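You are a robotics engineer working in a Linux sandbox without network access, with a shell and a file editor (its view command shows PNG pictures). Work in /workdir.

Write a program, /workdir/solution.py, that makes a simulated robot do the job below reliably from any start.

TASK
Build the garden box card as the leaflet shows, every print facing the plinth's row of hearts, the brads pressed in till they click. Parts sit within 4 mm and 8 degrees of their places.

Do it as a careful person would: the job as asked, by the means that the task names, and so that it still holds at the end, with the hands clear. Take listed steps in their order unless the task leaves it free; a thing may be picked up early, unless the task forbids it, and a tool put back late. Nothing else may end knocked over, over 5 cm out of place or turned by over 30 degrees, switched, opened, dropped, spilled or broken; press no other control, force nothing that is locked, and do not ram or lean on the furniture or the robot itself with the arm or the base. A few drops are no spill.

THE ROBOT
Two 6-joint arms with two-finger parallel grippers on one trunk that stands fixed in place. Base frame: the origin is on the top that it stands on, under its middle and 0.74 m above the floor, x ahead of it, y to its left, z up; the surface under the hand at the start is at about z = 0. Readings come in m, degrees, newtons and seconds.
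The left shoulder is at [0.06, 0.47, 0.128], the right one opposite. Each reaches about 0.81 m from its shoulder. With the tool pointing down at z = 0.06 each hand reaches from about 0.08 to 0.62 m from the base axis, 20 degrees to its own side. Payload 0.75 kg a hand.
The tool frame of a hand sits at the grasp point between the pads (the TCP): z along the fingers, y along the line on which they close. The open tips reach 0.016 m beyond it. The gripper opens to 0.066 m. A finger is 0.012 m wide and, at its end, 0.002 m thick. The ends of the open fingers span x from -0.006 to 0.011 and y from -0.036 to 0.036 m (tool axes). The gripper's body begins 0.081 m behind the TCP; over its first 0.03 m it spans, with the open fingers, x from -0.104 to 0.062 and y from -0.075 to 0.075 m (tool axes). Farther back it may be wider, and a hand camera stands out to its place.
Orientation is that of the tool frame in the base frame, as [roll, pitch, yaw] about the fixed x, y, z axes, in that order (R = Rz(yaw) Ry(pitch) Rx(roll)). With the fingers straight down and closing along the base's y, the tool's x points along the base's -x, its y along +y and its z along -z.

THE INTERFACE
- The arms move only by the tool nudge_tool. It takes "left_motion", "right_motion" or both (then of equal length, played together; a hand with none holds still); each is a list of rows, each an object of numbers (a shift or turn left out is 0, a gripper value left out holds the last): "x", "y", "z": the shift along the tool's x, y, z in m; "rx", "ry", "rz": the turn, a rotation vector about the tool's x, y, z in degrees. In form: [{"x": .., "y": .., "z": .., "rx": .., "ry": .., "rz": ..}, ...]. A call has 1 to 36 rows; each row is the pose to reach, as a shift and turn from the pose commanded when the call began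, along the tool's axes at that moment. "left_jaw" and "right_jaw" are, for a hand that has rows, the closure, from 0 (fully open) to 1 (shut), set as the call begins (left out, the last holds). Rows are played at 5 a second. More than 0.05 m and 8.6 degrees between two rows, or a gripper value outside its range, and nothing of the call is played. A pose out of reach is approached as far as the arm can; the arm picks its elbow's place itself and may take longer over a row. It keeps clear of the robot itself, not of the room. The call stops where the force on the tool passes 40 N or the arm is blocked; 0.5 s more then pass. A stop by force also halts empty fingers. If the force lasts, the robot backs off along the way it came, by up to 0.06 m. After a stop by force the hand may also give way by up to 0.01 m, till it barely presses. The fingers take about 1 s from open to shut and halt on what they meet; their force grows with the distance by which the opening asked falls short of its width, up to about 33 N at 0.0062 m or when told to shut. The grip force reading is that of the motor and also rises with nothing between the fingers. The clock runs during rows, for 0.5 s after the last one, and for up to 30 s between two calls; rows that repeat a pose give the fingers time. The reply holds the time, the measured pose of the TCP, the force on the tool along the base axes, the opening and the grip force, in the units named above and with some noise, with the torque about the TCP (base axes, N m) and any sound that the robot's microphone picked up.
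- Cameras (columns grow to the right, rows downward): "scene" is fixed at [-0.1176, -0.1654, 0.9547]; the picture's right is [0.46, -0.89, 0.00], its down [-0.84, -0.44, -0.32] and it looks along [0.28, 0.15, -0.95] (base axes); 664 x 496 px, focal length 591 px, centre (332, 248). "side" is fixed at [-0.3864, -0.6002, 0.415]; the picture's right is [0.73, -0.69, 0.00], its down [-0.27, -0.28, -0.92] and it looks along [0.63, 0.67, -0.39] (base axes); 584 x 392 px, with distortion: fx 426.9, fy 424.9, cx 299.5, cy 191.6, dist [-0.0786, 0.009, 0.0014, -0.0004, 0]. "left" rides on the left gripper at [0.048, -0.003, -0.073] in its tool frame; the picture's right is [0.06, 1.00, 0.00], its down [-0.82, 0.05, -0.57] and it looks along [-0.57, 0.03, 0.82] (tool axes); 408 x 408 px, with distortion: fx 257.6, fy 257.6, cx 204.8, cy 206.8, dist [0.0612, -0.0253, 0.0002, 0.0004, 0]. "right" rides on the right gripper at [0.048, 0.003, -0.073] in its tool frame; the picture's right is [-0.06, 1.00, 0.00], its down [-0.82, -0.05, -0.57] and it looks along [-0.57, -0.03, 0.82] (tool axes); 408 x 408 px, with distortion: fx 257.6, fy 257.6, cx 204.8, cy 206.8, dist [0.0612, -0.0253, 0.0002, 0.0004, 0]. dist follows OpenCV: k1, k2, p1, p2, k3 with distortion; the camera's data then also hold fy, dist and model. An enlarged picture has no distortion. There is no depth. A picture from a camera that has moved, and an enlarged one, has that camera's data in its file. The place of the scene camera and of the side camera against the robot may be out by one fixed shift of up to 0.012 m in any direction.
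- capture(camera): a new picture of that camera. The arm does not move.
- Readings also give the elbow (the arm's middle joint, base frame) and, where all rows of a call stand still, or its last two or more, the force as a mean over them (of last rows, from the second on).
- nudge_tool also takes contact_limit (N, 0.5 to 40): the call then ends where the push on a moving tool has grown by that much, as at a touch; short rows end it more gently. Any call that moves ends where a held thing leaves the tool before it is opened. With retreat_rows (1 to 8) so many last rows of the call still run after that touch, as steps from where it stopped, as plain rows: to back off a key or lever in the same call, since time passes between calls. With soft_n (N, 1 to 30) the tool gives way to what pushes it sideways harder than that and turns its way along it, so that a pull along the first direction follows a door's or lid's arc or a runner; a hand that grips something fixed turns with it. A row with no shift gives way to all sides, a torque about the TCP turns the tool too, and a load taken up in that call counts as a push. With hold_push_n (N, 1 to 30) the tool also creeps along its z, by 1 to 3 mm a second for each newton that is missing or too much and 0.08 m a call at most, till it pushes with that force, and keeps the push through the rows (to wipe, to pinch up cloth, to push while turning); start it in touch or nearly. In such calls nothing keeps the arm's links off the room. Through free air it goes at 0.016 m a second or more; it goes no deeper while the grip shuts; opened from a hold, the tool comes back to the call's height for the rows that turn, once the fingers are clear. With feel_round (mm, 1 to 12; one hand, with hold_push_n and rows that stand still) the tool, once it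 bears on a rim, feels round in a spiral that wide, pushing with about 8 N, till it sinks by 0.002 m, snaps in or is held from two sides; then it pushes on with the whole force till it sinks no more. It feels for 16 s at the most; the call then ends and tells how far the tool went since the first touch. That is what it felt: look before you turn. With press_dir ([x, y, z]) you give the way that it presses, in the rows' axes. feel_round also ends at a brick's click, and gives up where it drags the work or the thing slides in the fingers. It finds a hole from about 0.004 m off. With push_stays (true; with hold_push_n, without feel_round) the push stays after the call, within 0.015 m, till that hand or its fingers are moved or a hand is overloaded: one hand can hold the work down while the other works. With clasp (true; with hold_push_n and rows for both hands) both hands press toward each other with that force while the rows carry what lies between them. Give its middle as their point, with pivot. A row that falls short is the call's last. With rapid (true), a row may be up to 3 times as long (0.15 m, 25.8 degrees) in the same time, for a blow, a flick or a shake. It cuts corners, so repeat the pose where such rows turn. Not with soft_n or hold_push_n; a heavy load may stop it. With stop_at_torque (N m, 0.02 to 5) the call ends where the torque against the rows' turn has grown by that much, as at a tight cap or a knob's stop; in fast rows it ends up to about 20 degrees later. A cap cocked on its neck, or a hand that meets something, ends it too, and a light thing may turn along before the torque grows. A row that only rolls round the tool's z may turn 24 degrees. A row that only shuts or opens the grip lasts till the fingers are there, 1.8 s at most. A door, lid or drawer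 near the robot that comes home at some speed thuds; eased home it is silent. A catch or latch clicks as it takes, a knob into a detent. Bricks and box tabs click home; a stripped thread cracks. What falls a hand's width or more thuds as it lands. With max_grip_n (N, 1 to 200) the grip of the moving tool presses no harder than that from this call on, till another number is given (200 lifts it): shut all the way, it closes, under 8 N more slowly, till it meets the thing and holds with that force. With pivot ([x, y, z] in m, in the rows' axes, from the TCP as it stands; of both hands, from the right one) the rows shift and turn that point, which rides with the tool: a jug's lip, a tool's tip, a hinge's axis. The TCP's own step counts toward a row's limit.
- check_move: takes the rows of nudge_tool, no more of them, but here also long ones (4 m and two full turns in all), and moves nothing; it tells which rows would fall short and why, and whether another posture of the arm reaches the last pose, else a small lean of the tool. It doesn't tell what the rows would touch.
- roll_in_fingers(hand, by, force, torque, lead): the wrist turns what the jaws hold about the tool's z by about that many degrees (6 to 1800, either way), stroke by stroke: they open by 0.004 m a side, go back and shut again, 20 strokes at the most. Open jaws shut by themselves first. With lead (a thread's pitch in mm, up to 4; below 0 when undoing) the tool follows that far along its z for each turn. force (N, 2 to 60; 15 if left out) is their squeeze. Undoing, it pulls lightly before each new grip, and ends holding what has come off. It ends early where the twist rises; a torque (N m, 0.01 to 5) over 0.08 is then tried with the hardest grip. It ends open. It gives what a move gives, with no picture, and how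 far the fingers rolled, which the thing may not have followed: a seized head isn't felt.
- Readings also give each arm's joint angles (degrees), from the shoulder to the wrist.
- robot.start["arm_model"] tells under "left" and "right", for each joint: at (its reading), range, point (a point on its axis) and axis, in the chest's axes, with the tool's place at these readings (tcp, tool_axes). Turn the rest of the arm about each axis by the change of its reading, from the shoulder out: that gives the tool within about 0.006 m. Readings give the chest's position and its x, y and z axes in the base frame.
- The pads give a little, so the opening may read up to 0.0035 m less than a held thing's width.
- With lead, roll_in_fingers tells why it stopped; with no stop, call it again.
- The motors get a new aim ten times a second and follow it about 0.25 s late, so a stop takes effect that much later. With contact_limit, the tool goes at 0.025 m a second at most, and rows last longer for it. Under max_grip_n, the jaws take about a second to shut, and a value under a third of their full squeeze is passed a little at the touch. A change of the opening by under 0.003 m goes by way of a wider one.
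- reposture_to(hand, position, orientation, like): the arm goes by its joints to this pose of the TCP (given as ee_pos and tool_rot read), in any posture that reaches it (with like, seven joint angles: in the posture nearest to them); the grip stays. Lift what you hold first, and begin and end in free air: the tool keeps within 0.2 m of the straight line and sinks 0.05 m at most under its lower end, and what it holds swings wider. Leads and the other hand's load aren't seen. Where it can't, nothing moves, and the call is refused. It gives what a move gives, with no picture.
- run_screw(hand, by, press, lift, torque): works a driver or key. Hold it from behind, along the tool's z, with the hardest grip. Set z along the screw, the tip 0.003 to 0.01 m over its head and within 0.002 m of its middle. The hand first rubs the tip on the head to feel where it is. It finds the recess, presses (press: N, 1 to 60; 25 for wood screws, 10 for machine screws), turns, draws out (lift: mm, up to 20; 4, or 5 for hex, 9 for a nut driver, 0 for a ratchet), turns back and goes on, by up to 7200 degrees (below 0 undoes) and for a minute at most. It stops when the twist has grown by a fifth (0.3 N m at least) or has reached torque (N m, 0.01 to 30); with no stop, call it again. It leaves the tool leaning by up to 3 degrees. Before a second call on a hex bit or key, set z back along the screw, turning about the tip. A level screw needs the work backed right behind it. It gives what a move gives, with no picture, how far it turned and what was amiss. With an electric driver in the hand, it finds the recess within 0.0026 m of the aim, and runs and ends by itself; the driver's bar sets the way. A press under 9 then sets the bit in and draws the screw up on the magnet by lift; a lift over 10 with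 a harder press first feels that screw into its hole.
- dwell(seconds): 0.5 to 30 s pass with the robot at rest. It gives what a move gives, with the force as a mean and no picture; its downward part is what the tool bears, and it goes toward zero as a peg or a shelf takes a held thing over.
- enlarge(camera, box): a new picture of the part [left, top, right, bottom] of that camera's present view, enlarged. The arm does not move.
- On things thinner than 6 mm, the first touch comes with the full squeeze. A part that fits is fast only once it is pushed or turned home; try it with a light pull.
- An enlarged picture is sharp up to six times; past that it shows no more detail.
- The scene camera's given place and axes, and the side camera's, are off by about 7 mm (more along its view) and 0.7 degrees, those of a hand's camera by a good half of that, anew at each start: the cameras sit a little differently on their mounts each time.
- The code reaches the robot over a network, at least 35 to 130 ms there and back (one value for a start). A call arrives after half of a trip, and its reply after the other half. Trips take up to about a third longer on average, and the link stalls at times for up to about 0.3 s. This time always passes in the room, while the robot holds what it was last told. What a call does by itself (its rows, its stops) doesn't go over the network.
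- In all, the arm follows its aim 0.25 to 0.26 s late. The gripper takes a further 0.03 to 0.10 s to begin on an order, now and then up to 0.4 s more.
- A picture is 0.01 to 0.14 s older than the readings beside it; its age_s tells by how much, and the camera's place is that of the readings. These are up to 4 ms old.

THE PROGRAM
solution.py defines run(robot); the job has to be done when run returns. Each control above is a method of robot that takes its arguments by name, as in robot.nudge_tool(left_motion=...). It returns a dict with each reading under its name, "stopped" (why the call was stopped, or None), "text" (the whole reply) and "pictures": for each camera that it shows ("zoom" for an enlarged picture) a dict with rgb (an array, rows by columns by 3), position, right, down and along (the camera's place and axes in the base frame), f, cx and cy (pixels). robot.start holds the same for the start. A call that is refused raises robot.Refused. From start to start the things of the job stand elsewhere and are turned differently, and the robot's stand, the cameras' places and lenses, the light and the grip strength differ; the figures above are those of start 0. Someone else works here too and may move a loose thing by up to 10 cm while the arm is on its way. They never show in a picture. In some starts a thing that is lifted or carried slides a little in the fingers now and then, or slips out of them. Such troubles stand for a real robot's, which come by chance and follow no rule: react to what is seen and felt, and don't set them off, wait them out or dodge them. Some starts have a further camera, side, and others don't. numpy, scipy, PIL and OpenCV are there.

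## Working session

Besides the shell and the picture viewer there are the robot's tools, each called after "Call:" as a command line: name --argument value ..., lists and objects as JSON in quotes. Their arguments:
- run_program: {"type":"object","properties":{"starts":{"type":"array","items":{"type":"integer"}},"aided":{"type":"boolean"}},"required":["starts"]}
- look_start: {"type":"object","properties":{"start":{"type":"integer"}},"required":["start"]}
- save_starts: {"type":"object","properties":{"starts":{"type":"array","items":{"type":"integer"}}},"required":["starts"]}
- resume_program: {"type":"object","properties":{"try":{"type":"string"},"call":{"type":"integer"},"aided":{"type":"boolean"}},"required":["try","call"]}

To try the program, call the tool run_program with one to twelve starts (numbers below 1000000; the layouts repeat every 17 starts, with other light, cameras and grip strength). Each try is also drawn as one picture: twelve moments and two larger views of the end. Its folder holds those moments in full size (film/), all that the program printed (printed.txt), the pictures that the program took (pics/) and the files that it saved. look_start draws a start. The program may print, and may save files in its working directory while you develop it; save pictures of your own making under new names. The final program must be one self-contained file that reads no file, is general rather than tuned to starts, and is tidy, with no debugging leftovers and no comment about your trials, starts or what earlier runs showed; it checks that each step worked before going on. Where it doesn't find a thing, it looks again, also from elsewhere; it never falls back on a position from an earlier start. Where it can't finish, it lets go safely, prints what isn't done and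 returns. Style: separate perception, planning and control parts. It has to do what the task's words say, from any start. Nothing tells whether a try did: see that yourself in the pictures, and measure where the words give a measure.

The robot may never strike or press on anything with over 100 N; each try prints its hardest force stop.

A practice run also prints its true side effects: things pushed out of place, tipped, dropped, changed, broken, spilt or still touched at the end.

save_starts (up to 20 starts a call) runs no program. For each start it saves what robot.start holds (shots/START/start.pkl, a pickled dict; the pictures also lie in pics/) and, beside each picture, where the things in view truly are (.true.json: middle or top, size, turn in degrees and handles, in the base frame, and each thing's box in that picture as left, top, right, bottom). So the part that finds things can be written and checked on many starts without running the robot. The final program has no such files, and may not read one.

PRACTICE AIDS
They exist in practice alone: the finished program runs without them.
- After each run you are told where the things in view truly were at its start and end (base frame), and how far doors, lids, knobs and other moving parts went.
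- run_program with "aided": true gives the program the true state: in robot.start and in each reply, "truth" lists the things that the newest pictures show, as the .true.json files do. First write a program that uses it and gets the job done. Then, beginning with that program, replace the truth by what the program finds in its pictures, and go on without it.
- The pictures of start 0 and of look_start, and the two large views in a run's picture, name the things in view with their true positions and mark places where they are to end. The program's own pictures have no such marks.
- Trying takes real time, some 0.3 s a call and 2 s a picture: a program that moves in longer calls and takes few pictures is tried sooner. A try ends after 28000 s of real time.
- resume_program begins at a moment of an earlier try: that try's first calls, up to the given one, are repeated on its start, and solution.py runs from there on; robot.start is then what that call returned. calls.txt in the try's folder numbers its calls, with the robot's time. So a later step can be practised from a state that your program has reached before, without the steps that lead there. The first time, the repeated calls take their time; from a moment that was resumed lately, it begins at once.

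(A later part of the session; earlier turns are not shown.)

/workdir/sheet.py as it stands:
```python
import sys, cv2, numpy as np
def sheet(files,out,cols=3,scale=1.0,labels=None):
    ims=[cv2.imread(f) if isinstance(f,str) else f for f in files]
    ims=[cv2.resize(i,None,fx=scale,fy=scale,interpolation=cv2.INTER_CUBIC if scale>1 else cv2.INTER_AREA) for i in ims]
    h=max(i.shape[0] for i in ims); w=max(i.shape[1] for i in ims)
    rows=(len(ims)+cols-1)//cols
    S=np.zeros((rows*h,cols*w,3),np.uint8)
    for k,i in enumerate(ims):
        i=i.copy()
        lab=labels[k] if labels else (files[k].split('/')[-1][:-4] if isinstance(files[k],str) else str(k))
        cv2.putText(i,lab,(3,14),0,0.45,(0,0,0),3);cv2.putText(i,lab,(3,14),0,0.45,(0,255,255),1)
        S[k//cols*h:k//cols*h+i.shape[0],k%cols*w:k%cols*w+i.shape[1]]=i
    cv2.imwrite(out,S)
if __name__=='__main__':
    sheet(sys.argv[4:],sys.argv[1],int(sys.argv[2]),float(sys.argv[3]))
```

```bash
cd /workdir; cat src/e_kin.py src/f_plan.py src/g_control.py
```

```text
# ======================================================================================
# Planning
# ======================================================================================


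class Kinematics:
    """One arm: base turn, shoulder, elbow and a wrist of three joints."""

    MOVING = [0, 1, 3, 4, 5, 6]      # of the seven joints in the readings

    def __init__(self, start, side):
        model = start["arm_model"][side]
        chest = np.array(start["chest position"]) * UP
        self.home = np.radians(model["at"])[self.MOVING]
        self.limits = np.radians(model["range"])[self.MOVING]
        self.points = np.array(model["point"])[self.MOVING] + chest
        self.axes = unit(np.array(model["axis"])[self.MOVING])
        self.tool = rigid(Rotation.from_matrix(np.transpose(model["tool_axes"])).as_matrix(), model["tcp"] + chest)

    def forward(self, angles):
        """The tool's pose, and the direction of each joint's axis with a point on it."""
        pose, axes, points = np.eye(4), np.empty((6, 3)), np.empty((6, 3))
        for k, (axis, point, angle) in enumerate(zip(self.axes, self.points, angles - self.home)):
            axes[k], points[k] = pose[:3, :3] @ axis, pose[:3, :3] @ point + pose[:3, 3]
            swing = rotation(axis * angle)
            pose = pose @ rigid(swing, point - swing @ point)
        return pose @ self.tool, axes, points

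    def refine(self, goal, angles, trust=1e-3):
        """One least-squares step toward the goal; `trust` weighs staying at the given angles."""
        pose, axes, points = self.forward(angles)
        slopes = np.c_[8 * np.cross(axes, pose[:3, 3] - points), axes].T
        error = np.r_[8 * (goal[:3, 3] - pose[:3, 3]), rotation_vector(goal[:3, :3] @ pose[:3, :3].T)]
        return angles + np.linalg.solve(slopes.T @ slopes + trust ** 2 * np.eye(6), slopes.T @ error)

    def inverse(self, goal, near):
        """Joint angles for a tool pose, elbow up and with the wrist flipped as in `near`."""
        axes, (shoulder, elbow, wrist) = self.axes, self.points[[1, 2, 4]]
        motion = goal @ inv(self.tool)
        target, upper, fore = apply(motion, wrist) - shoulder, elbow - shoulder, wrist - elbow
        cosine = (target @ target - upper @ upper - fore @ fore) / (2 * norm(upper) * norm(fore))
        if abs(cosine) > 0.97:
            raise Unreachable("out of reach")
        change = np.zeros(6)
        change[0] = angle_about(axes[0], wrist - shoulder, target)
        change[2] = np.arccos(cosine) - angle_about(axes[2], upper, fore)
        swing = rotation(axes[0] * change[0])
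        change[1] = angle_about(axes[1], upper + rotation(axes[2] * change[2]) @ fore, swing.T @ target)
        rest = (swing @ rotation(axes[1] * (change[1] + change[2]))).T @ motion[:3, :3]
        pointing, options = rest @ axes[5], []
        for flip in (1, -1):
            change[4] = flip * np.arccos(np.clip(axes[3] @ pointing, -1, 1)) - angle_about(axes[4], axes[3], axes[5])
            pitch = rotation(axes[4] * change[4])
            change[3] = angle_about(axes[3], pitch @ axes[5], pointing)
            change[5] = angle_about(axes[5], axes[4], (rotation(axes[3] * change[3]) @ pitch).T @ rest @ axes[4])
            options.append(wrap(self.home + change))
        return self.refine(goal, min(options, key=lambda angles: abs(angles[3] - near[3])))


def hull_points(corners, spacing=12 * MM):
    """Points along all short connections of a convex piece's corners."""
    points = [corners]
    for a, b in itertools.combinations(corners, 2):
        if np.isclose(a, b, atol=11 * MM).sum() >= 2 or abs(a[2] - b[2]) > 40 * MM > 2 * norm((a - b)[:2]) - 25 * MM:
            points.append(np.linspace(a, b, int(norm(b - a) / spacing) + 2)[1:-1])
    return np.vstack(points)


def tool_axes(yaw, tilt=0.0):
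    """A tool that points down with its camera side toward `yaw`, and leans that way by `tilt`."""
    return turn(z=yaw) @ turn(x=np.pi) @ turn(y=-tilt)


def at_tips(pose):
    """The tool pose that puts the middle of the fingertips at the given pose."""
    return pose @ shift(x=-3 * MM, z=-TIP)


class Obstacles:
    """Boxes that one arm has to keep away from, and the points of that arm that are tested."""

    def __init__(self, world, hand, gap=None, ignore=(), other_angles=None):
        self.hand = hand
        other = next(h for h in world.hands.values() if h is not hand)
        own_load = world.load(hand.tool)
        other_pose = other.pose(other_angles)
        boxes = [(np.eye(4), (-1, -1, -1), (1, 1, 0)),                          # table
                 (np.eye(4), (-0.3, -0.036, 0), (0.036, 0.036, 0.6))]           # camera post
        for yaw in (0, 30 * DEG, 60 * DEG):                                     # its foot and the arms' feet
            boxes.append((turn(z=yaw), (-0.05, -0.014, 0), (0.05, 0.014, 0.06)))
            boxes.append((turn(z=yaw), (-0.014, -0.05, 0), (0.014, 0.05, 0.06)))
        for h in (hand, other):
            x, y, _ = h.kinematics.points[1]
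            for yaw in (0, 45 * DEG):
                boxes.append((flat(x, y, 0, yaw), (-0.1, -0.04, 0), (0.1, 0.04, 0.02)))
                boxes.append((flat(x, y, 0, yaw), (-0.04, -0.1, 0), (0.04, 0.1, 0.02)))
            boxes.append((shift(x, y), (-0.06, -0.06, 0), (0.06, 0.06, 0.16)))
        for thing in world.belief.frames:
            shape = getattr(thing, "shape", None)
            if shape is not None and shape.outline is not None and thing not in own_load and thing not in ignore:
                boxes.append((other_pose @ thing.value if thing.parent is other.tool else thing.pose(), *shape.bounds()))
        boxes += [(other_pose, piece.min(0), piece.max(0)) for piece in hand_hulls(other.gap)]
        into = np.array([inv(pose) for pose, _, _ in boxes])
        low, high = (np.array([box[k] for box in boxes], float) for k in (1, 2))
        self.turns, self.shifts = into[:, :3, :3].transpose(0, 2, 1), (into[:, :3, 3] - (low + high) / 2)[:, None]
        self.halves = ((high - low) / 2)[:, None]
        self.other_links = self.links(other, other.angles if other_angles is None else other_angles)[1]
        self.points = np.vstack([hull_points(piece) for piece in hand_hulls(hand.gap if gap is None else gap)]
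                                + [apply(thing.value, thing.shape.rows[::4, :3]) for thing in own_load])

    @staticmethod
    def links(hand, angles):
        pose, _, joints = hand.kinematics.forward(angles + hand.joints.value)
        return pose, np.linspace(joints[2], joints[4], 7)

    def distances(self, points):
        outside = abs(points @ self.turns + self.shifts) - self.halves
        return (norm(np.maximum(outside, 0), axis=2) + np.minimum(outside.max(2), 0)).min(0)

    def clearance(self, angles):
        pose, links = self.links(self.hand, angles)
        points = apply(pose, self.points)
        gaps = self.distances(np.r_[points, links])
        to_other = norm(np.r_[points[::4], links][:, None] - self.other_links, axis=2).min(1)
        return min(gaps[:len(points)].min(), gaps[len(points):].min() - 0.04,
                   to_other[:-len(links)].min() - 0.045, to_other[-len(links):].min() - 0.09)


class Planner:
    """Postures, straight paths and free routes of one arm."""

    def __init__(self, world, hand):
        self.world, self.hand = world, hand
        self.random = np.random.default_rng(0)

    def allowed(self, angles):
        """Within the joint limits, clear of the wrist's dead point, and with the elbow over the bench."""
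        limits = self.hand.kinematics.limits
        elbow = self.hand.kinematics.forward(angles)[2][2]
        return (angles > limits[:, 0] + 4 * DEG).all() and (angles < limits[:, 1] - 4 * DEG).all() \
            and angles[2] < 152 * DEG and angles[4] > 12 * DEG and abs(elbow[1]) < 0.61

    def solve(self, pose, near=None):
        hand = self.hand
        near = np.zeros(6) if near is None else near
        angles = hand.kinematics.inverse(pose @ inv(hand.tool.value), near) - hand.joints.value
        if not self.allowed(angles):
            raise Unreachable("no allowed posture")
        return angles

    def strain(self, angles):
        """How awkward a posture is: nearly stretched, tightly folded, or close to a wrist limit."""
        degrees = np.degrees(angles)
        return (max(0, 65 - degrees[2]) / 12) ** 2 + (max(0, degrees[2] - 135) / 8) ** 2 \
            + (max(0, 30 - degrees[4]) / 10) ** 2 + (max(0, degrees[4] - 105) / 10) ** 2 \
            + (max(0, abs(degrees[3]) - 70) / 30) ** 2 + (max(0, abs(degrees[5]) - 130) / 25) ** 2

    def line(self, poses, step, start=None):
        """Postures along straight lines through the poses, at most `step` apart."""
        path = [self.hand.angles if start is None else start]
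        here = self.hand.pose(path[0])
        for goal in poses:
            move = pose_twist(inv(here) @ goal)
            count = int(max(norm(move[:3]) / step, norm(move[3:]) / min(6 * DEG, 15 * step))) + 1
            for k in range(count):
                path.append(self.solve(between(here, goal, (k + 1) / count), path[-1]))
                if abs(path[-1] - path[-2]).max() > 45 * DEG:
                    raise Unreachable("the wrist would have to swing round")
            here = goal
        return path[1:]

    def spaced(self, a, b):
        ends = [self.hand.pose(angles) for angles in (a, b)]
        count = int(max(norm(ends[0][:3, 3] - ends[1][:3, 3]) / 0.028, abs(b - a).max() / (6 * DEG))) + 1
        return list(np.linspace(a, b, count + 1)[1:])

    def ways_out(self, angles):
        """Postures a little above and behind the given one."""
        pose, found = self.hand.pose(angles), []
        for option in (raised(pose, 0.04), raised(pose, 0.09), pose @ shift(z=-0.05), pose @ shift(z=-0.1),
                       shift(y=-0.06 * self.hand.sign, z=0.04) @ pose, shift(y=0.06 * self.hand.sign, z=0.04) @ pose):
            try:
                found.append(self.solve(option, angles))
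            except Unreachable:
                pass
        return found

    def route(self, goal, gap=None, margin=14 * MM):
        """Postures that lead from the present one to the goal without touching anything."""
        start = self.hand.angles
        obstacles = Obstacles(self.world, self.hand, max(self.hand.gap, gap or 0))
        ends = [(angles, min(margin, obstacles.clearance(angles) - 1.5 * MM)) for angles in (start, goal)]
        if ends[1][1] < -1 * MM:
            raise Unreachable("something is in the way at the goal")

        def free(angles):
            needed = min([margin] + [least + 0.05 * norm(angles - end) for end, least in ends])
            return obstacles.clearance(angles) >= needed and (self.allowed(angles) or norm(angles - start) < 0.5)

        nodes, known = [start, goal], {}
        for round_ in range(6):
            path = self.shortest(nodes, known, lambda a, b: all(free(q) for q in self.halved(a, b)))
            if path:
                return [angles for a, b in zip(path, path[1:]) for angles in self.spaced(a, b)]
            if round_ == 0:
                fresh = self.ways_out(start) + self.ways_out(goal)
            else:
                fresh = [start + (goal - start) * self.random.random() + np.radians((0, -8, -8, 0, -8, 0))
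                         + self.random.normal(size=6) * np.radians((12, 12, 14, 15, 22, 25)) for _ in range(25)]
            nodes += [angles for angles in fresh if free(angles)]
        raise Unreachable("no free route")

    def halved(self, a, b):
        """Postures between two others, the middle ones first."""
        count = 2 * len(self.spaced(a, b))
        return [a + (b - a) * k / count for k in sorted(range(1, count), key=lambda k: -(k & -k))]

    @staticmethod
    def shortest(nodes, known, connected):
        """The shortest way from the first node to the second; connections are tested only when needed."""
        weighed = np.array(nodes) * (1.5, 1.5, 1.2, 0.5, 0.7, 0.4)
        while True:
            lengths = norm(weighed[:, None] - weighed, axis=2) + 0.05
            for pair, is_open in known.items():
                if not is_open:
                    lengths[pair] = lengths[pair[::-1]] = 0
            previous = dijkstra(lengths, indices=0, return_predecessors=True)[1]
            if previous[1] < 0:
                return None
            order = [1]
            while order[0] != 0:
                order.insert(0, previous[order[0]])
            for pair in zip(order, order[1:]):
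                if pair not in known:
                    known[pair] = connected(nodes[pair[0]], nodes[pair[1]])
                if not known[pair]:
                    break
            else:
                return [nodes[k] for k in order]

    def viewing_pose(self, target, azimuth, elevation, distance, roll=0.0, off_axis=18 * DEG):
        """The tool pose that shows the target beyond the fingertips, from the given direction."""
        aim = tool_axes(azimuth, 90 * DEG - elevation) @ turn(z=roll)
        axes = aim @ turn(y=off_axis)
        return rigid(axes[:3, :3], target - distance * aim[:3, 2] - axes[:3, :3] @ self.hand.camera.value[:3, 3])

    def views(self, target, azimuth, elevation, distance, other_angles=None):
        """Free postures from which the target is seen, starting near the wished direction."""
        obstacles = Obstacles(self.world, self.hand, MAX_GAP, other_angles=other_angles)
        options = []
        for turned, lifted, farther, roll in itertools.product((0, -15, 15, -30, 30), (0, 10, -8, 22), (0, -35, 40),
                                                               (0, 45, -45, 90, -90)):
            try:
                angles = self.solve(self.viewing_pose(target, azimuth + turned * DEG, elevation + lifted * DEG,
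                                                      distance + farther * MM, roll * DEG))
            except Unreachable:
                continue
            cost = (turned / 15) ** 2 + (lifted / 10) ** 2 + (farther / 40) ** 2 + abs(roll) / 60
            options.append((cost + 0.5 * self.strain(angles), (turned, lifted), angles))
        used = set()
        for _, direction, angles in sorted(options, key=lambda option: option[0]):
            if direction not in used and obstacles.clearance(angles) > 18 * MM:
                used.add(direction)
                yield angles


# ======================================================================================
# Control
# ======================================================================================


class Slack:
    """By how much each joint trails its command: a sag, plus friction against its last motion."""

    def __init__(self):
        self.state = np.radians([(0, 0.2), (-0.65, 0.55), (-0.5, 0.45), (0, 0.15), (0, 0.2), (0, 0.2)])
        self.scale = np.radians([0.06, 0.25, 0.25, 0.08, 0.08, 0.08])
        self.covariance = np.eye(2) * np.square(self.scale)[:, None, None]

    def lead(self, directions):
        return self.state[:, 0] + directions * self.state[:, 1]

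    def learn(self, directions, trailing, travel):
        drift = np.square(self.scale * min(1.0, 0.15 + travel))
        self.covariance += drift[:, None, None] * np.diag([1, 0.15])
        for k in np.flatnonzero(abs(directions) == 1):
            row = np.array([1, directions[k]])
            gain = self.covariance[k] @ row / (row @ self.covariance[k] @ row + (0.06 * DEG) ** 2)
            self.state[k] += gain * np.clip(trailing[k] - row @ self.state[k], -0.6 * DEG, 0.6 * DEG)
            self.covariance[k] -= np.outer(gain, row @ self.covariance[k])
        self.state[:, 1] = np.clip(self.state[:, 1], 0.05 * DEG, 1.0 * DEG)


class Interrupted(Trouble):
    """The robot stopped a motion by itself."""


class Arm:
    """Moves one arm and takes pictures with its camera."""

    def __init__(self, robot, world, side):
        self.robot, self.world, self.side = robot, world, side
        self.hand = world.hands[side]
        self.plan = Planner(world, self.hand)
        self.slack = Slack()
        self.aim = None          # the posture that was last commanded
        self.heard = ""

    def receive(self, reply):
        for hand in self.world.hands.values():
            hand.read(reply)
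        self.heard += reply["text"]
        return reply

    def take_over(self):
        """Commands the present posture outright, so that later rows start from a known pose."""
        self.aim = self.hand.angles + self.slack.lead(0)
        pose = self.hand.kinematics.forward(self.aim)[0]
        self.receive(self.robot.reposture_to(
            hand=self.side, position=pose[:3, 3].tolist(), like=np.insert(np.degrees(self.aim), 2, 0).tolist(),
            orientation=Rotation.from_matrix(pose[:3, :3]).as_euler("xyz", degrees=True).tolist()))

    def send(self, aims, gap=None, **options):
        """Plays commanded postures as rows, with more rows in between where two are too far apart."""
        def pose(angles):
            return self.hand.kinematics.forward(angles)[0]

        rows = []
        for a, b in zip([self.aim] + aims, aims):
            move = pose_twist(inv(pose(a)) @ pose(b))
            rows += list(np.linspace(a, b, int(max(norm(move[:3]) / 0.044, norm(move[3:]) / (7.8 * DEG))) + 2)[1:])
        if gap is not None:
            options[self.side + "_jaw"] = float(np.clip(1 - gap / MAX_GAP, 0, 1))
        while rows:
            origin = inv(pose(self.aim))
            moves = [pose_twist(origin @ pose(angles)) / np.repeat((1, DEG), 3) for angles in rows[:36]]
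            motion = [dict(zip(("x", "y", "z", "rx", "ry", "rz"), move.tolist())) for move in moves]
            reply = self.receive(self.robot.nudge_tool(**{self.side + "_motion": motion}, **options))
            if reply["stopped"]:
                self.aim = self.hand.angles
                raise Interrupted(reply["stopped"])
            self.aim, rows = rows[len(motion) - 1], rows[36:]

    def follow(self, path, gap=None, hold=1, touching=False, **options):
        """Goes through postures, leading each joint by its slack; learns the slack in free air."""
        start = self.hand.angles
        directions = np.clip(np.diff([start] + path, axis=0) / (0.03 * DEG), -1, 1)
        aims = [angles + self.slack.lead(direction) for angles, direction in zip(path, directions)]
        self.send(aims + aims[-1:] * hold, gap, **options)
        if not touching:
            self.slack.learn(directions[-1], aims[-1] - self.hand.angles, norm(path[-1] - start))

    def move(self, poses, step=0.01, **options):
        self.follow(self.plan.line(poses, step), **options)

    def travel(self, angles, gap=None):
        self.follow(self.plan.route(angles, gap), gap)

    def misfit(self, goal, points, axes):
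        """How far points of the tool are from where the goal puts them, along the given axes."""
        return (apply(self.hand.pose(), points) - apply(goal, points)) @ axes

    def settle(self, goal, tolerance, points=((0, 0, TIP),), axes=np.eye(3), tries=8):
        """Corrects until the points are within the tolerance (mm), or the tries are used up."""
        for count in range(tries):
            if (abs(self.misfit(goal, points, axes)) < np.multiply(tolerance, MM * (1 + 0.08 * count))).all():
                return
            self.move([goal], 0.01, hold=0)

    def set_gap(self, gap, **options):
        """Opens or shuts the fingers with the joints relaxed, and returns the opening reached."""
        for _ in range(3):
            before = self.hand.gap
            self.send([self.hand.angles + self.slack.lead(0)] * 4, gap, **options)
            if abs(self.hand.gap - gap) < 1 * MM or abs(self.hand.gap - before) < 0.3 * MM:
                break
        return self.hand.gap

    def photograph(self, points=None, margin=12 * MM):
        """A picture of the hand's camera, enlarged on the given points."""
        return photograph(self.robot, self.world, self.hand.camera, points, margin)


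def photograph(robot, world, camera, points=None, margin=12 * MM):
    lens = robot.start["pictures"][camera.name]
    size = np.array(lens["rgb"].shape[1::-1], float)
    low, high = np.zeros(2), size
    if points is not None:
        local = apply(inv(camera.pose()), points)
        depth = np.maximum(local[:, 2:], 0.02)
        pixels = local[:, :2] / depth * lens["f"] + (lens["cx"], lens["cy"])
        border = margin * lens["f"] / depth
        low, high = np.clip((pixels - border).min(0), 0, size), np.clip((pixels + border).max(0), 0, size)
    extent = size * np.clip(((high - low) / size).max(), 1 / 5, 1)
    corner = np.clip((low + high - extent) / 2, 0, size - extent)
    reply = robot.enlarge(camera=camera.name, box=np.clip(np.r_[corner, corner + extent], 0, np.r_[size, size]).tolist())
    for hand in world.hands.values():
        hand.read(reply)
    return Picture(reply["pictures"]["zoom"], camera)
```

```bash
cd /workdir; cat body.py | head -250; cat off.py lg.py mk1.sh; ls runs; ls runs/011_start9 runs/011_start9/pics | head -60
```

```text
def up(G,z): return tf([0,0,z])@G
def run(robot):
    try: main(robot)
    finally: pickle.dump(dict(log=LOG,start={k:v for k,v in robot.start.items() if k!='pictures'},cal={h:(a.dq,a.X,a.X0) for h,a in H.items()}),open('log.pkl','wb'))
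H={}
def eye(a,e,t,box,tag,**kw):
    p,R=look(np.array(e,float),t);a.line(rigid(R.as_matrix(),p),jaw=0.);return a.pic(box,tag,**kw)
def main(robot):
    truth=list(robot.start['truth']);T=lambda n:[t for t in truth if t['name']==n][0]
    t=T('slotted plinth');O=tf(np.array(t['centre'])*[1,1,0],t['yaw']);SG={'left':1,'right':-1}
    park={h:rigid(ori(-70*SG[h],-15).as_matrix(),[.22,.22*SG[h],.25]) for h in SG}
    for h in SG: H[h]=Hand(robot,h);H[h].sync(park[h])
    for h in ('right','left'):
        H[h].calibrate(O);H[h].line([rigid(ori(-70*SG[h],-15).as_matrix(),[.2,.05*SG[h],.2]),park[h]])
    a,o=H['left'],H['right']
    if abs(t['yaw']+171)<3:
        for name,top,gx in(('dotted side wall',118,0),('hill strip',50,33),('meadow strip',30,33),('hello banner',20,30)):
            t=T(name);P=tf([t['centre'][0],t['centre'][1],.018],t['yaw'])
            g=rigid(np.diag([-1,1,-1.]),[gx/1e3,0,top/1e3-.011])@tf([0,0,-.016]);G=P@g
            a.line([rigid(G[:3,:3],[G[0,3],G[1,3]-.04,.2]),up(G,.035)],jaw=1-.016/.066);a.settle(up(G,.025),tol=(1e-3,)*3,tries=3)
            a.pic([44,0,364,320],'pre '+name,part=P)
            a.line(G,step=.005);a.settle(G,tol=(.7e-3,)*3,tries=4);a.grip(0,6);G=a.pose();g=inv(P)@G;print(name,'gap',a.r['left_finger_gap'])
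            a.line(up(G,.025),step=.004,learn=False);a.line([tf([0,-.04,.05])@G,tf([0,-.14,.06])@G])
            for yaw in(-20,-200):
                W=tf([.19,.1,.12 if top<60 else .09],yaw if yaw>-100 else -100);a.line(W@g)
                W=tf([.19,.1,.12 if top<60 else .09],yaw if yaw>-100 else -170);a.line(W@g)
                eye(o,[.16,-.14,.25],W[:3,3]+[0,0,top/2e3],[114,114,294,294],'show '+name,part=a.pose()@inv(g),holder=a.pose())
                if top<60: break
            a.line([tf([0,-.14,.06])@G,tf([0,-.04,.05])@G,up(G,.02)]);a.settle(up(G,.016),tries=6);a.line(G,step=.002,learn=False);print('back',(a.err(G,[(0,0,0)]).T*1e3).round(1))
            a.grip(.012);a.line(up(G,.03),step=.005);a.line(rigid(G[:3,:3],[G[0,3],G[1,3]-.06,.2]))
        for gap in(0,):
            for yaw in(-60,-90,-120,-150,-180,-30,0):
                a.line(rigid(ori(yaw).as_matrix(),[.2,.13,.12]),jaw=1-gap/.066)
                eye(o,[.18,-.15,.26],[.2,.13,.17],[84,84,324,324],'gripper %d'%yaw,holder=a.pose())
        a.line(rigid(ori(-70).as_matrix(),[.2,.2,.22]))
    t=T('roof strip');c=np.array(t['centre'])
    for d,yaw,pitch in(((0,0,.1),90,0),((0,.06,.07),90,0),((0,-.03,.07),90,0),((.09,0,.13),60,0),((-.05,0,.08),120,0)):
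        o.line([rigid(o.pose()[:3,:3],[o.pose()[0,3],o.pose()[1,3],.19]),rigid(ori(yaw,pitch).as_matrix(),c+d)],jaw=0.);o.pic([44,0,364,320],'roof')
    o.line(up(o.pose(),.08))
    sc=robot.start['pictures']['scene'];K,C=KT(sc);im=sc['rgb'].astype(float)
    m=((im[...,0]>1.45*im[...,1])&(im[...,2]>1.15*im[...,1])&(im[...,0]>im[...,2]*1.1)&(im[...,0]>110)).astype(np.uint8)
    n,_,st,ce=cv2.connectedComponentsWithStats(m)
    for s_,c in zip(st[1:],ce[1:]):
        d=C[:3,:3]@inv(K)@[c[0]+.5,c[1]+.5,1];p=C[:3,3]+d*(.012-C[2,3])/d[2]
        if s_[4]<45 or s_[4]>200 or p[0]>.35 or abs(p[1]+.15)>.3 or (p[1]<-.13 and .17<p[0]<.3 and p[1]>-.38): continue
        print('brad',p.round(3),s_[4])
        if np.hypot(*p[:2])<.13: continue
        try:
            for yaw,pitch in((90,0),(30,0)):
                R=ori(yaw,pitch).as_matrix();G=rigid(R,p-R[:,2]*.075)
                o.line([rigid(o.pose()[:3,:3],[o.pose()[0,3],o.pose()[1,3],.19]),up(G,.1),G],jaw=0.);o.pic([134,60,274,200],'brad')
            o.line(up(G,.1))
        except Unreachable as e: print(e)
import pickle,time,sys
src=''.join(open(f'src/{n}.py').read() for n in('a_geometry','b_models','c_perception','e_kin'));exec(compile(src,'src','exec'))
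from sheet import sheet
def overlay(M,pic,things,hands,scale=2,gamma=.7):
    e=Edges(pic,things,*M.surroundings(pic,hands));im=cv2.resize(((pic.rgb[...,::-1]/255.)**gamma*255).astype(np.uint8),None,fx=scale,fy=scale,interpolation=cv2.INTER_CUBIC)
    if len(e.pixels)==0: return im
    pl,st=pic.edges_across(e.pixels,e.normals,e.dark,7);hit=((abs(pl)<1.3)&(st>.4)).any(1)
    for p,h in zip(e.pixels,hit): cv2.circle(im,tuple(np.round(((p+.5)*scale-.5)*8).astype(int).tolist()),7,(0,255,0) if h else (0,0,255),-1,cv2.LINE_AA,3)
    return im
import pickle,sys,cv2,numpy as np
from sheet import sheet
def L(run): return pickle.load(open(f'runs/{run}/log.pkl','rb'))
if __name__=='__main__':
    run,out,cols,scale=sys.argv[1:5];keys=sys.argv[5:]
    log=L(run)['log'];sel=[(i,c) for i,c in enumerate(log) if any(k in c['tag'] or k==str(i) for k in keys)]
    sheet([c['rgb'][...,::-1].copy() for i,c in sel],out,int(cols),float(scale),[f"{i} {c['tag']}" for i,c in sel])
(cat kin.py; sed -n '/^DOWN/,/^def ori/p' lib0.py; sed -n '/^CAMP/,$p' lib0.py; cat arm1.py; sed -n '/^SLOTS/,$p' fit0.py; cat body.py) > solution.py
002_start2
003_start2
004_start2
005_start2
006_start11
006_start2
006_start5
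007_start2
007_start5
008_start2
008_start6
009_start2
009_start9
010_start2
010_start9
011_start3
011_start9
runs/011_start9:
calls.txt
film
film.png
log.pkl
pics
printed.txt
solution.py

runs/011_start9/pics:
000_left.json
000_left.png
000_right.json
000_right.png
000_scene.json
000_scene.png
000_side.json
000_side.png
005_zoom.json
005_zoom.png
007_zoom.json
007_zoom.png
010_zoom.json
010_zoom.png
014_zoom.json
014_zoom.png
017_zoom.json
017_zoom.png
020_zoom.json
020_zoom.png
027_zoom.json
027_zoom.png
039_zoom.json
039_zoom.png
044_zoom.json
044_zoom.png
061_zoom.json
061_zoom.png
071_zoom.json
071_zoom.png
082_zoom.json
082_zoom.png
093_zoom.json
093_zoom.png
110_zoom.json
110_zoom.png
122_zoom.json
122_zoom.png
136_zoom.json
136_zoom.png
139_zoom.json
139_zoom.png
142_zoom.json
142_zoom.png
146_zoom.json
146_zoom.png
149_zoom.json
149_zoom.png
152_zoom.json
152_zoom.png
```

View /workdir/start0/pics/000_scene.png

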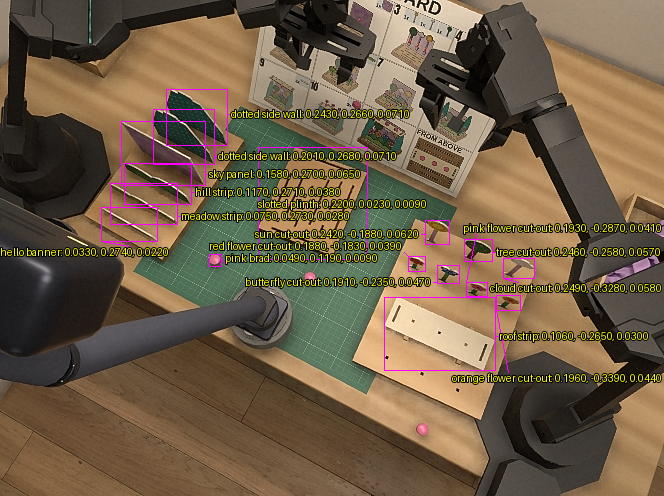

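```bash
cd /workdir; cat body_probe1.py; cat arm1.py; cat t11.py; cat sheet.py u.py
```

```text
# name: top of the grip above the shoulder line, grip x, tilt
GR={'sky panel':(106,-30,15),'tree cut-out':(89,0,20),'cloud cut-out':(91,0,20),'sun cut-out':(99,0,20),'hill strip':(46,-42,30),'pink flower cut-out':(58,0,20),'orange flower cut-out':(64,0,20),'butterfly cut-out':(66,0,20),'red flower cut-out':(55,0,20),'meadow strip':(31,-44,20),'hello banner':(21,-25,15),'dotted side wall':(116,0,0)}
SEQ=[('sky panel',0,55,0),('tree cut-out',-44,33,0),('cloud cut-out',0,33,0),('sun cut-out',44,33,0),('hill strip',0,11,0),('pink flower cut-out',-51,-11,0),('orange flower cut-out',-17,-11,0),('butterfly cut-out',17,-11,0),('red flower cut-out',51,-11,0),('meadow strip',0,-33,0),('hello banner',0,-55,0),('dotted side wall',-74,0,90)]
def up(G,z): return tf([0,0,z])@G
def run(robot):
    try: main(robot)
    finally: pickle.dump(dict(log=LOG,start={k:v for k,v in robot.start.items() if k!='pictures'},cal={h:(a.dq,a.X,a.X0) for h,a in H.items()}),open('log.pkl','wb'))
H={}
def refit(a,O,tag,coarse=False):
    c=a.pic([74,0,334,260],tag)
    try:
        T,n,e=locate(c,c['T'],O,coarse);D=c['T']@inv(T)@O;print('  plinth',n,round(e,2),((D[:3,3]-O[:3,3])*1e3).round(1),np.degrees(logr(O[:3,:3].T@D[:3,:3])).round(1))
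        if e<.3 and n>60: O=tf(D[:3,3]*[1,1,0],np.degrees(np.arctan2(D[1,0],D[0,0])))
    except Exception as ex: print(ex)
    return O
def main(robot):
    truth=list(robot.start['truth']);t=[t for t in truth if t['name']=='slotted plinth'][0];O=tf(np.array(t['centre'])*[1,1,0],t['yaw'])
    for h in('left','right'): H[h]=Hand(robot,h);H[h].sync()
    SG={'left':1,'right':-1}
    park={h:rigid(ori(-70*SG[h],-15).as_matrix(),[.22,.25*SG[h],.27]) for h in H}
    for h in H: H[h].line([up(H[h].pose(),.02),park[h]])
    for h in ('right','left'):
        H[h].calibrate(O)
        if h=='right': H[h].line([rigid(ori(70,-15).as_matrix(),[.2,-.05,.2]),park[h]])
    a=H['left'];N=tf([.185,.035,0],-90);turn=(-90-t['yaw']+180)%360-180
    side=min((1,-1),key=lambda s:abs(np.degrees(a.k.ik(O@rigid(np.diag([s,-s,-1.]),[0,0,.05]),a.q)[5])+turn/2))
    g=rigid(np.diag([side,-side,-1.]),[0,-.011,.018+.016])
    a.line([rigid(ori(-70).as_matrix(),O[:3,3]+[0,0,.1]),up(O@g,.03)],jaw=1-.042/.066);a.line(up(O@g,.004),step=.005);a.settle(up(O@g,.002))
    a.pic([74,0,334,260],'plinth above')
    a.line(up(O@g,-.003),step=.0015,learn=False);print('down',(a.err(O@g,[(0,0,0)]).T*1e3).round(1),a.r['left_force'])
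    a.send([a.qc]*6,jaw=1.);print('gap',a.r['left_finger_gap'],(a.err(O@g,[(0,0,0)]).T*1e3).round(1));a.pic([74,0,334,260],'plinth grip')
    g=inv(O)@a.pose()
    a.line([tf(O[:3,3]+(N[:3,3]-O[:3,3])*f,t['yaw']+turn*f)@g for f in(.34,.67,1)],step=.005,learn=False,hold=2);print('moved',a.r['left_finger_gap'],a.r['left_force'],(a.err(N@g,[(0,0,0)]).T*1e3).round(1))
    O=a.pose()@inv(g);O=tf(O[:3,3]*[1,1,0],np.degrees(np.arctan2(O[1,0],O[0,0])))
    a.grip(.0416,8);print('released',a.r['left_finger_gap'],a.r['left_gripper_force']);a.line(up(a.pose(),.008),step=.002);refit(a,O,'lifted');a.line(up(a.pose(),.02));a.line([rigid(ori(-70).as_matrix(),O[:3,3]+[0,0,.1]),rigid(ori(-80,-15).as_matrix(),O[:3,3]+[0,.03,.14])],jaw=1.)
    O=refit(a,O,'plinth moved',True);a.line(park['left'])
    for name,x,y,yaw in SEQ:
        t=[t for t in truth if t['name']==name][0];truth.remove(t)
        h='left' if t['centre'][1]>0 else 'right';a=H[h];o=H['right' if h=='left' else 'left'];sg=SG[h]
        P=tf([t['centre'][0],t['centre'][1],.018],t['yaw']);S=O@tf([x/1e3,y/1e3,.018],yaw)
        side=-sg;top,gx,tilt=GR[name]
        g0=g=rigid(np.diag([side,-side,-1.]),[gx/1e3,0,top/1e3-.013])@rigid(rot([0,-np.radians(tilt),0]))@tf([0,0,-.016])
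        print('==',name,a.r['time_s'])
        G=P@g;a.line([rigid(G[:3,:3],[G[0,3],G[1,3],.25]),up(G,.035)],jaw=1-.014/.066);a.settle(up(G,.025),tol=(1e-3,)*3)
        a.pic([74,0,334,260],'pre '+name,part=P)
        a.line(G,step=.005);a.settle(G,tol=(.7e-3,)*3,tries=5);a.grip(0,6);print('  gap',a.r[h+'_finger_gap'],a.r[h+'_gripper_force'],(a.err(G,[(0,0,0)]).T*1e3).round(1))
        g=g0.copy();g[[0,2],3]=(inv(P)@a.pose())[[0,2],3]
        a.pic([104,0,304,200],'grip '+name,part=P)
        a.line(up(a.pose(),.02),step=.004,learn=False);a.line(up(G,.13))
        W=tf([.2,.09*sg,.15],-60 if h=='left' else -120)
        a.line(W@g);a.pic([104,0,304,200],'held '+name,part=a.pose()@inv(g))
        W=tf([.2,.09*sg,.15],-20 if h=='left' else -160);a.line(W@g)
        p,R=look(np.array([.16,-.15*sg,.26]),W[:3,3]+[0,0,top/2e3]);o.line(rigid(R.as_matrix(),p),jaw=0.)
        c=o.pic([114,114,294,294],'show '+name,part=a.pose()@inv(g),holder=a.pose())
        o.line(park[o.h])
        G=up(S,.0135)@g
        a.line([up(G,.115 if 'wall' not in name else .03) if 'wall' not in name or x<0 else up(G,.03)@np.eye(4),up(G,.02)] if 'wall' not in name else [tf([.2,.12,.15],yaw-90)@g,tf([S[0,3]-.0,S[1,3]+(.0 if x<0 else .03),.14 if x<0 else .13],yaw-90)@g if x<0 else up(G,.04),up(G,.02)])
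        a.line(up(G,.004),step=.005)
        pts=[(inv(g)@[d,0,-.012,1])[:3] for d in((-.04,.04) if h=='left' else(0,))]
        for dx,dy in((0,0),(0,1.5),(0,-1.5),(1.5,0),(-1.5,0),(0,3),(0,-3),(1.5,1.5),(-1.5,-1.5),(1.5,-1.5),(-1.5,1.5)):
            G=S@tf([dx/1e3,dy/1e3,.0135])@g;a.settle(G,pts)
            if dx==dy==0:
                a.pic([104,0,304,200],'hover '+name,part=a.pose()@inv(g),slot=S)
                p,R=look(np.array([.09,-.17*sg+.03,.19]),S[:3,3]+[0,0,.01]);o.line(rigid(R.as_matrix(),p),jaw=0.)
                o.pic([124,124,284,284],'watch '+name,part=a.pose()@inv(g),holder=a.pose(),slot=S);o.line(park[o.h]);a.settle(G,pts)
            a.line(up(G,-.007),step=.0015,learn=False,hold=1);e=inv(S)@a.pose()@inv(g)
            print('  try',dx,dy,(e[:3,3]*1e3).round(1),np.degrees(logr(e[:3,:3])).round(1),a.r[h+'_force'])
            if e[2,3]<.009: break
            a.line(up(G,.002),step=.002,learn=False)
        G=S@tf([e[0,3],e[1,3],-.001])@g;a.line(G,step=.002,learn=False,hold=2);e=inv(S)@a.pose()@inv(g)
        print('  home',(e[:3,3]*1e3).round(1),np.degrees(logr(e[:3,:3])).round(1),a.r[h+'_force'])
        a.pic([104,0,304,200],'home '+name,part=a.pose()@inv(g))
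        a.grip(.008,4);a.line(a.pose()@tf([0,0,-.02]),step=.005);G=a.pose();G[2,3]=.165;a.line(G)
        O=refit(a,O,'after '+name)
        a.line([tf([0,.03*sg,.03])@G,park[h]])
from scipy.optimize import least_squares
import pickle, cv2
inv=np.linalg.inv
def tf(p=(0,0,0),yaw=0): return rigid(rot(np.radians([0,0,yaw])),p)
def KT(c):
    K=np.array([[c['f'],0,c['cx']],[0,c.get('fy',c['f']),c['cy']],[0,0,1.]])
    return K,rigid(Ro.from_matrix(np.c_[c['right'],c['down'],c['along']]).as_matrix(),c['position'])
LOG=[]
class Hand:
    def __init__(s,robot,h):
        s.robot=robot;s.h=h;s.k=Kin(robot.start,h);s.dq=np.zeros(6);s.take(robot.start)
        s.X0=inv(s.k.read(robot.start)[0])@KT(robot.start['pictures'][h])[1];s.X=s.X0.copy()
        s.lag=np.radians([[-.2,-1.35,-1.1,-.15,-.2,-.15],[.2,0,.15,.15,.2,.15]]);s.C=None
    def take(s,r):
        G,q=s.k.read(r);s.q=s.k.refine(G,q);s.r=r
    def pose(s,q=None): return s.k.fk((s.q if q is None else q)+s.dq)
    def solve(s,G,q=None):
        q=s.k.ik(G,(s.q if q is None else q)+s.dq)-s.dq
        if (q<s.k.lim[:,0]+.07).any() or (q>s.k.lim[:,1]-.07).any(): raise Unreachable(str(np.degrees(q).round()))
        return q
    def sync(s,G=None):
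        q=s.q if G is None else s.solve(G);s.qc=q+s.lag.mean(0);s.C=s.k.fk(s.qc)
        s.take(s.robot.reposture_to(hand=s.h,position=s.C[:3,3].tolist(),orientation=Ro.from_matrix(s.C[:3,:3]).as_euler('xyz',degrees=True).tolist(),like=np.insert(np.degrees(q),2,0).tolist()))
    def send(s,qs0,jaw=None,**kw):
        qs=[];p=s.qc
        for q in qs0:
            D=inv(s.k.fk(p))@s.k.fk(q);n=int(max(1,np.ceil(np.linalg.norm(D[:3,3])/.046),np.ceil(np.degrees(np.linalg.norm(logr(D[:3,:3])))/8)))
            qs+=[p+(q-p)*(k+1)/n for k in range(n)];p=q
        for i in range(0,len(qs),36):
            rows=[]
            for q in qs[i:i+36]:
                G=s.k.fk(q);D=inv(s.C)@G;rows.append(dict(zip(['x','y','z','rx','ry','rz'],np.r_[D[:3,3],np.degrees(logr(D[:3,:3]))].tolist())))
            if jaw is not None: kw[s.h+'_jaw']=jaw
            s.take(s.robot.nudge_tool(**{s.h+'_motion':rows},**kw));s.C=G;s.qc=q
            if s.r['stopped']: print('STOP',s.r['stopped']);s.C=s.k.fk(s.q);s.qc=s.q;break
            for l in s.r['text'].split('\n'):
                if 'sound' in l or 'heard' in l: print('   ',l)
    def line(s,Gs,step=.04,hold=1,learn=True,jaw=None):
        qs=[s.q];A=s.pose()
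        for B in (Gs if isinstance(Gs,list) else [Gs]):
            qb=s.solve(B,qs[-1]);w=logr(A[:3,:3].T@B[:3,:3]);d=B[:3,3]-A[:3,3]
            n=int(max(1,np.ceil(np.linalg.norm(d)/min(step,.03)),np.ceil(np.degrees(np.linalg.norm(w))/5.5)))
            for k in range(n): qs.append(s.solve(rigid(A[:3,:3]@rot(w*(k+1)/n),A[:3,3]+d*(k+1)/n),qs[-1]))
            A=B
        qs=np.array(qs);v=np.diff(qs,axis=0);sg=np.clip(v/np.radians(.03),-1,1)
        cmd=list(qs[1:]+s.lag.mean(0)+sg*(s.lag[1]-s.lag[0])/2);q0=s.q
        s.send(cmd+[cmd[-1]]*hold,jaw)
        if learn and not s.r['stopped']:
            for j in range(6):
                if abs(sg[-1,j])==1: d=int(sg[-1,j]>0);s.lag[d,j]+=.5*np.clip(cmd[-1][j]-s.q[j]-s.lag[d,j],-.01,.01)
    def err(s,G,pts): return (s.pose()-G)[:3]@np.c_[pts,np.ones(len(pts))].T
    def settle(s,G,pts=((0,0,0),),tol=(.5e-3,.5e-3,.6e-3),tries=12):
        for i in range(tries):
            e=s.err(G,pts)
            if (abs(e).max(1)<tol).all(): break
            s.line(G,hold=0)
        print('  settle',s.h,i,np.round(s.err(G,pts).mean(1)*1e3,2))
    def grip(s,gap,rows=4):
        s.send([s.q+s.lag.mean(0)]*rows,jaw=1-gap/.066)
    def pic(s,box,tag='',**kw):
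        c=s.robot.enlarge(camera=s.h,box=box)['pictures']['zoom'];T=KT(c)[1];q=s.k.refine(T@inv(s.X0),s.q)
        c.update(tag=tag,hand=s.h,q=q,T=s.pose(q)@s.X,tool=s.pose(q),gap=s.r[s.h+'_finger_gap'],**kw);LOG.append(c);return c
    def calibrate(s,O):
        out=[];p=O[:3,3];sg=1 if s.h=='left' else -1
        for yaw,pitch,z in((0,0,.13),(-70,-25,.13),(-140,0,.13)):
            R=ori(yaw*sg,pitch).as_matrix();G=rigid(R,p*[1,1,0]+R[:,2]*-z+[0,0,.018]-R[:,0]*.01)
            s.line([rigid(ori(-60*sg,-15).as_matrix(),G[:3,3]+[0,.02*sg,.02]),G],jaw=1.)
            c=s.pic([74,0,334,260],'cal');T,n,e=locate(c,c['T'],O);out.append((c['q'],T))
            def f(x):
                r=[]
                for q,T in out:
                    E=inv(T)@s.k.fk(q+x[:6])@s.X0@rigid(rot(x[9:]),x[6:9]);r+=list(E[:3,3]/.0003)+list(logr(E[:3,:3])/.0015)
                return np.r_[r,x[:6]/.04,x[6:9]/.003,x[9:]/.005]
            o=least_squares(f,np.zeros(12));x=o.x;s.dq=x[:6];s.X=s.X0@rigid(rot(x[9:]),x[6:9])
            print('cal',s.h,n,round(e,2),round(o.cost,1),np.degrees(x[:6]).round(2),(x[6:9]*1e3).round(1),np.degrees(x[9:]).round(2))
exec(open('off.py').read())
from u import KT
run=sys.argv[1];D=pickle.load(open(f'runs/{run}/log.pkl','rb'));log=D['log']
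ims=[]
for c in log:
    if c['tag'].startswith('show'):
        n=[k for k in CARDS if k.split()[-1 if 'wall' in k else 0] in c['tag']][0]
        B=Belief();M=Matcher(B);cam=Frame(B,'cam',None,c['T'],spread(.5,.2));tool=Frame(B,'tool',None,c['holder'],spread(0,0))
        f=Frame(B,n,None,c['part']@seat(0,0,0,2),spread((3,3,1),(.6,.6,2)),CARDS[n]);p=Picture(c,cam);t=time.time();P0=f.pose()
        r=M.match(p,[f],[(tool,.002)]);d=pose_twist(inv(P0)@f.pose());print(n,r,(d[:3]/MM).round(1),(d[3:]/DEG).round(1),round(time.time()-t,2))
        F=f.pose();uv=p.project(apply(F,np.c_[f.shape.outline,np.zeros(len(f.shape.outline))]));a=np.clip(uv.min(0)-10,0,408).astype(int)*3;b=np.clip(uv.max(0)+10,0,408).astype(int)*3
        ims.append(overlay(M,p,[f],[(tool,.002)],3)[a[1]:b[1],a[0]:b[0]][::-1,::-1].copy())
sheet([i for i in ims if i.shape[1]<500] if '010' in run else ims[1:],'v/a.png' if '010' in run else 'v/b.png',7 if '010' in run else 2,1 if '010' in run else .8)
import sys, cv2, numpy as np
def sheet(files,out,cols=3,scale=1.0,labels=None):
    ims=[cv2.imread(f) if isinstance(f,str) else f for f in files]
    ims=[cv2.resize(i,None,fx=scale,fy=scale,interpolation=cv2.INTER_CUBIC if scale>1 else cv2.INTER_AREA) for i in ims]
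    h=max(i.shape[0] for i in ims); w=max(i.shape[1] for i in ims)
    rows=(len(ims)+cols-1)//cols
    S=np.zeros((rows*h,cols*w,3),np.uint8)
    for k,i in enumerate(ims):
        i=i.copy()
        lab=labels[k] if labels else (files[k].split('/')[-1][:-4] if isinstance(files[k],str) else str(k))
        cv2.putText(i,lab,(3,14),0,0.45,(0,0,0),3);cv2.putText(i,lab,(3,14),0,0.45,(0,255,255),1)
        S[k//cols*h:k//cols*h+i.shape[0],k%cols*w:k%cols*w+i.shape[1]]=i
    cv2.imwrite(out,S)
if __name__=='__main__':
    sheet(sys.argv[4:],sys.argv[1],int(sys.argv[2]),float(sys.argv[3]))
import numpy as np, cv2, json, glob, pickle
from scipy.spatial.transform import Rotation as Ro
def load(path):
    path=path[:-4] if path.endswith('.png') else path
    c=json.load(open(path+'.json'))
    c={k:(np.array(v,float) if isinstance(v,list) else v) for k,v in c.items()}
    c['rgb']=cv2.imread(path+'.png')[:,:,::-1].copy()
    return c
def KT(c):
    K=np.array([[c['f'],0,c['cx']],[0,c.get('fy',c['f']),c['cy']],[0,0,1.]])
    T=np.eye(4);T[:3,:3]=Ro.from_matrix(np.c_[c['right'],c['down'],c['along']]).as_matrix();T[:3,3]=c['position']
    return K,T
def tf(p=(0,0,0),yaw=0):
    T=np.eye(4);T[:3,:3]=Ro.from_euler('z',yaw,degrees=True).as_matrix();T[:3,3]=p;return T
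def ortho(c,T,O,xr,yr,res,z=0,grid=0.01):
    # plane z of frame O resampled; T is camera pose
    K,_=KT(c)
    xs=np.arange(xr[0],xr[1],res);ys=np.arange(yr[1],yr[0],-res)
    X,Y=np.meshgrid(xs,ys);P=np.stack([X,Y,X*0+z,X*0+1],-1)@(np.linalg.inv(T)@O).T
    uv=cv2.projectPoints(P[...,:3].reshape(-1,3),np.zeros(3),np.zeros(3),K,c.get('dist',np.zeros(5)))[0].reshape(X.shape+(2,)).astype(np.float32)-0.5 if 'dist' in c else ((P[...,:2]/P[...,2:3])*[K[0,0],K[1,1]]+K[:2,2]-0.5).astype(np.float32)
    im=cv2.remap(c['rgb'][:,:,::-1].copy(),uv[...,0],uv[...,1],cv2.INTER_CUBIC)
    if grid:
        for x in np.arange(np.ceil(xr[0]/grid),xr[1]/grid):
            u=int(round((x*grid-xr[0])/res))
            for y in np.arange(np.ceil(yr[0]/grid),yr[1]/grid):
                v=int(round((yr[1]-y*grid)/res)); cv2.drawMarker(im,(u,v),(255,0,0),0,5)
            cv2.putText(im,'%d'%round(x*grid*1e3),(u-8,10),0,0.35,(0,0,255))
        for y in np.arange(np.ceil(yr[0]/grid),yr[1]/grid):
            cv2.putText(im,'%d'%round(y*grid*1e3),(0,int((yr[1]-y*grid)/res)+3),0,0.35,(0,0,255))
    return im
```

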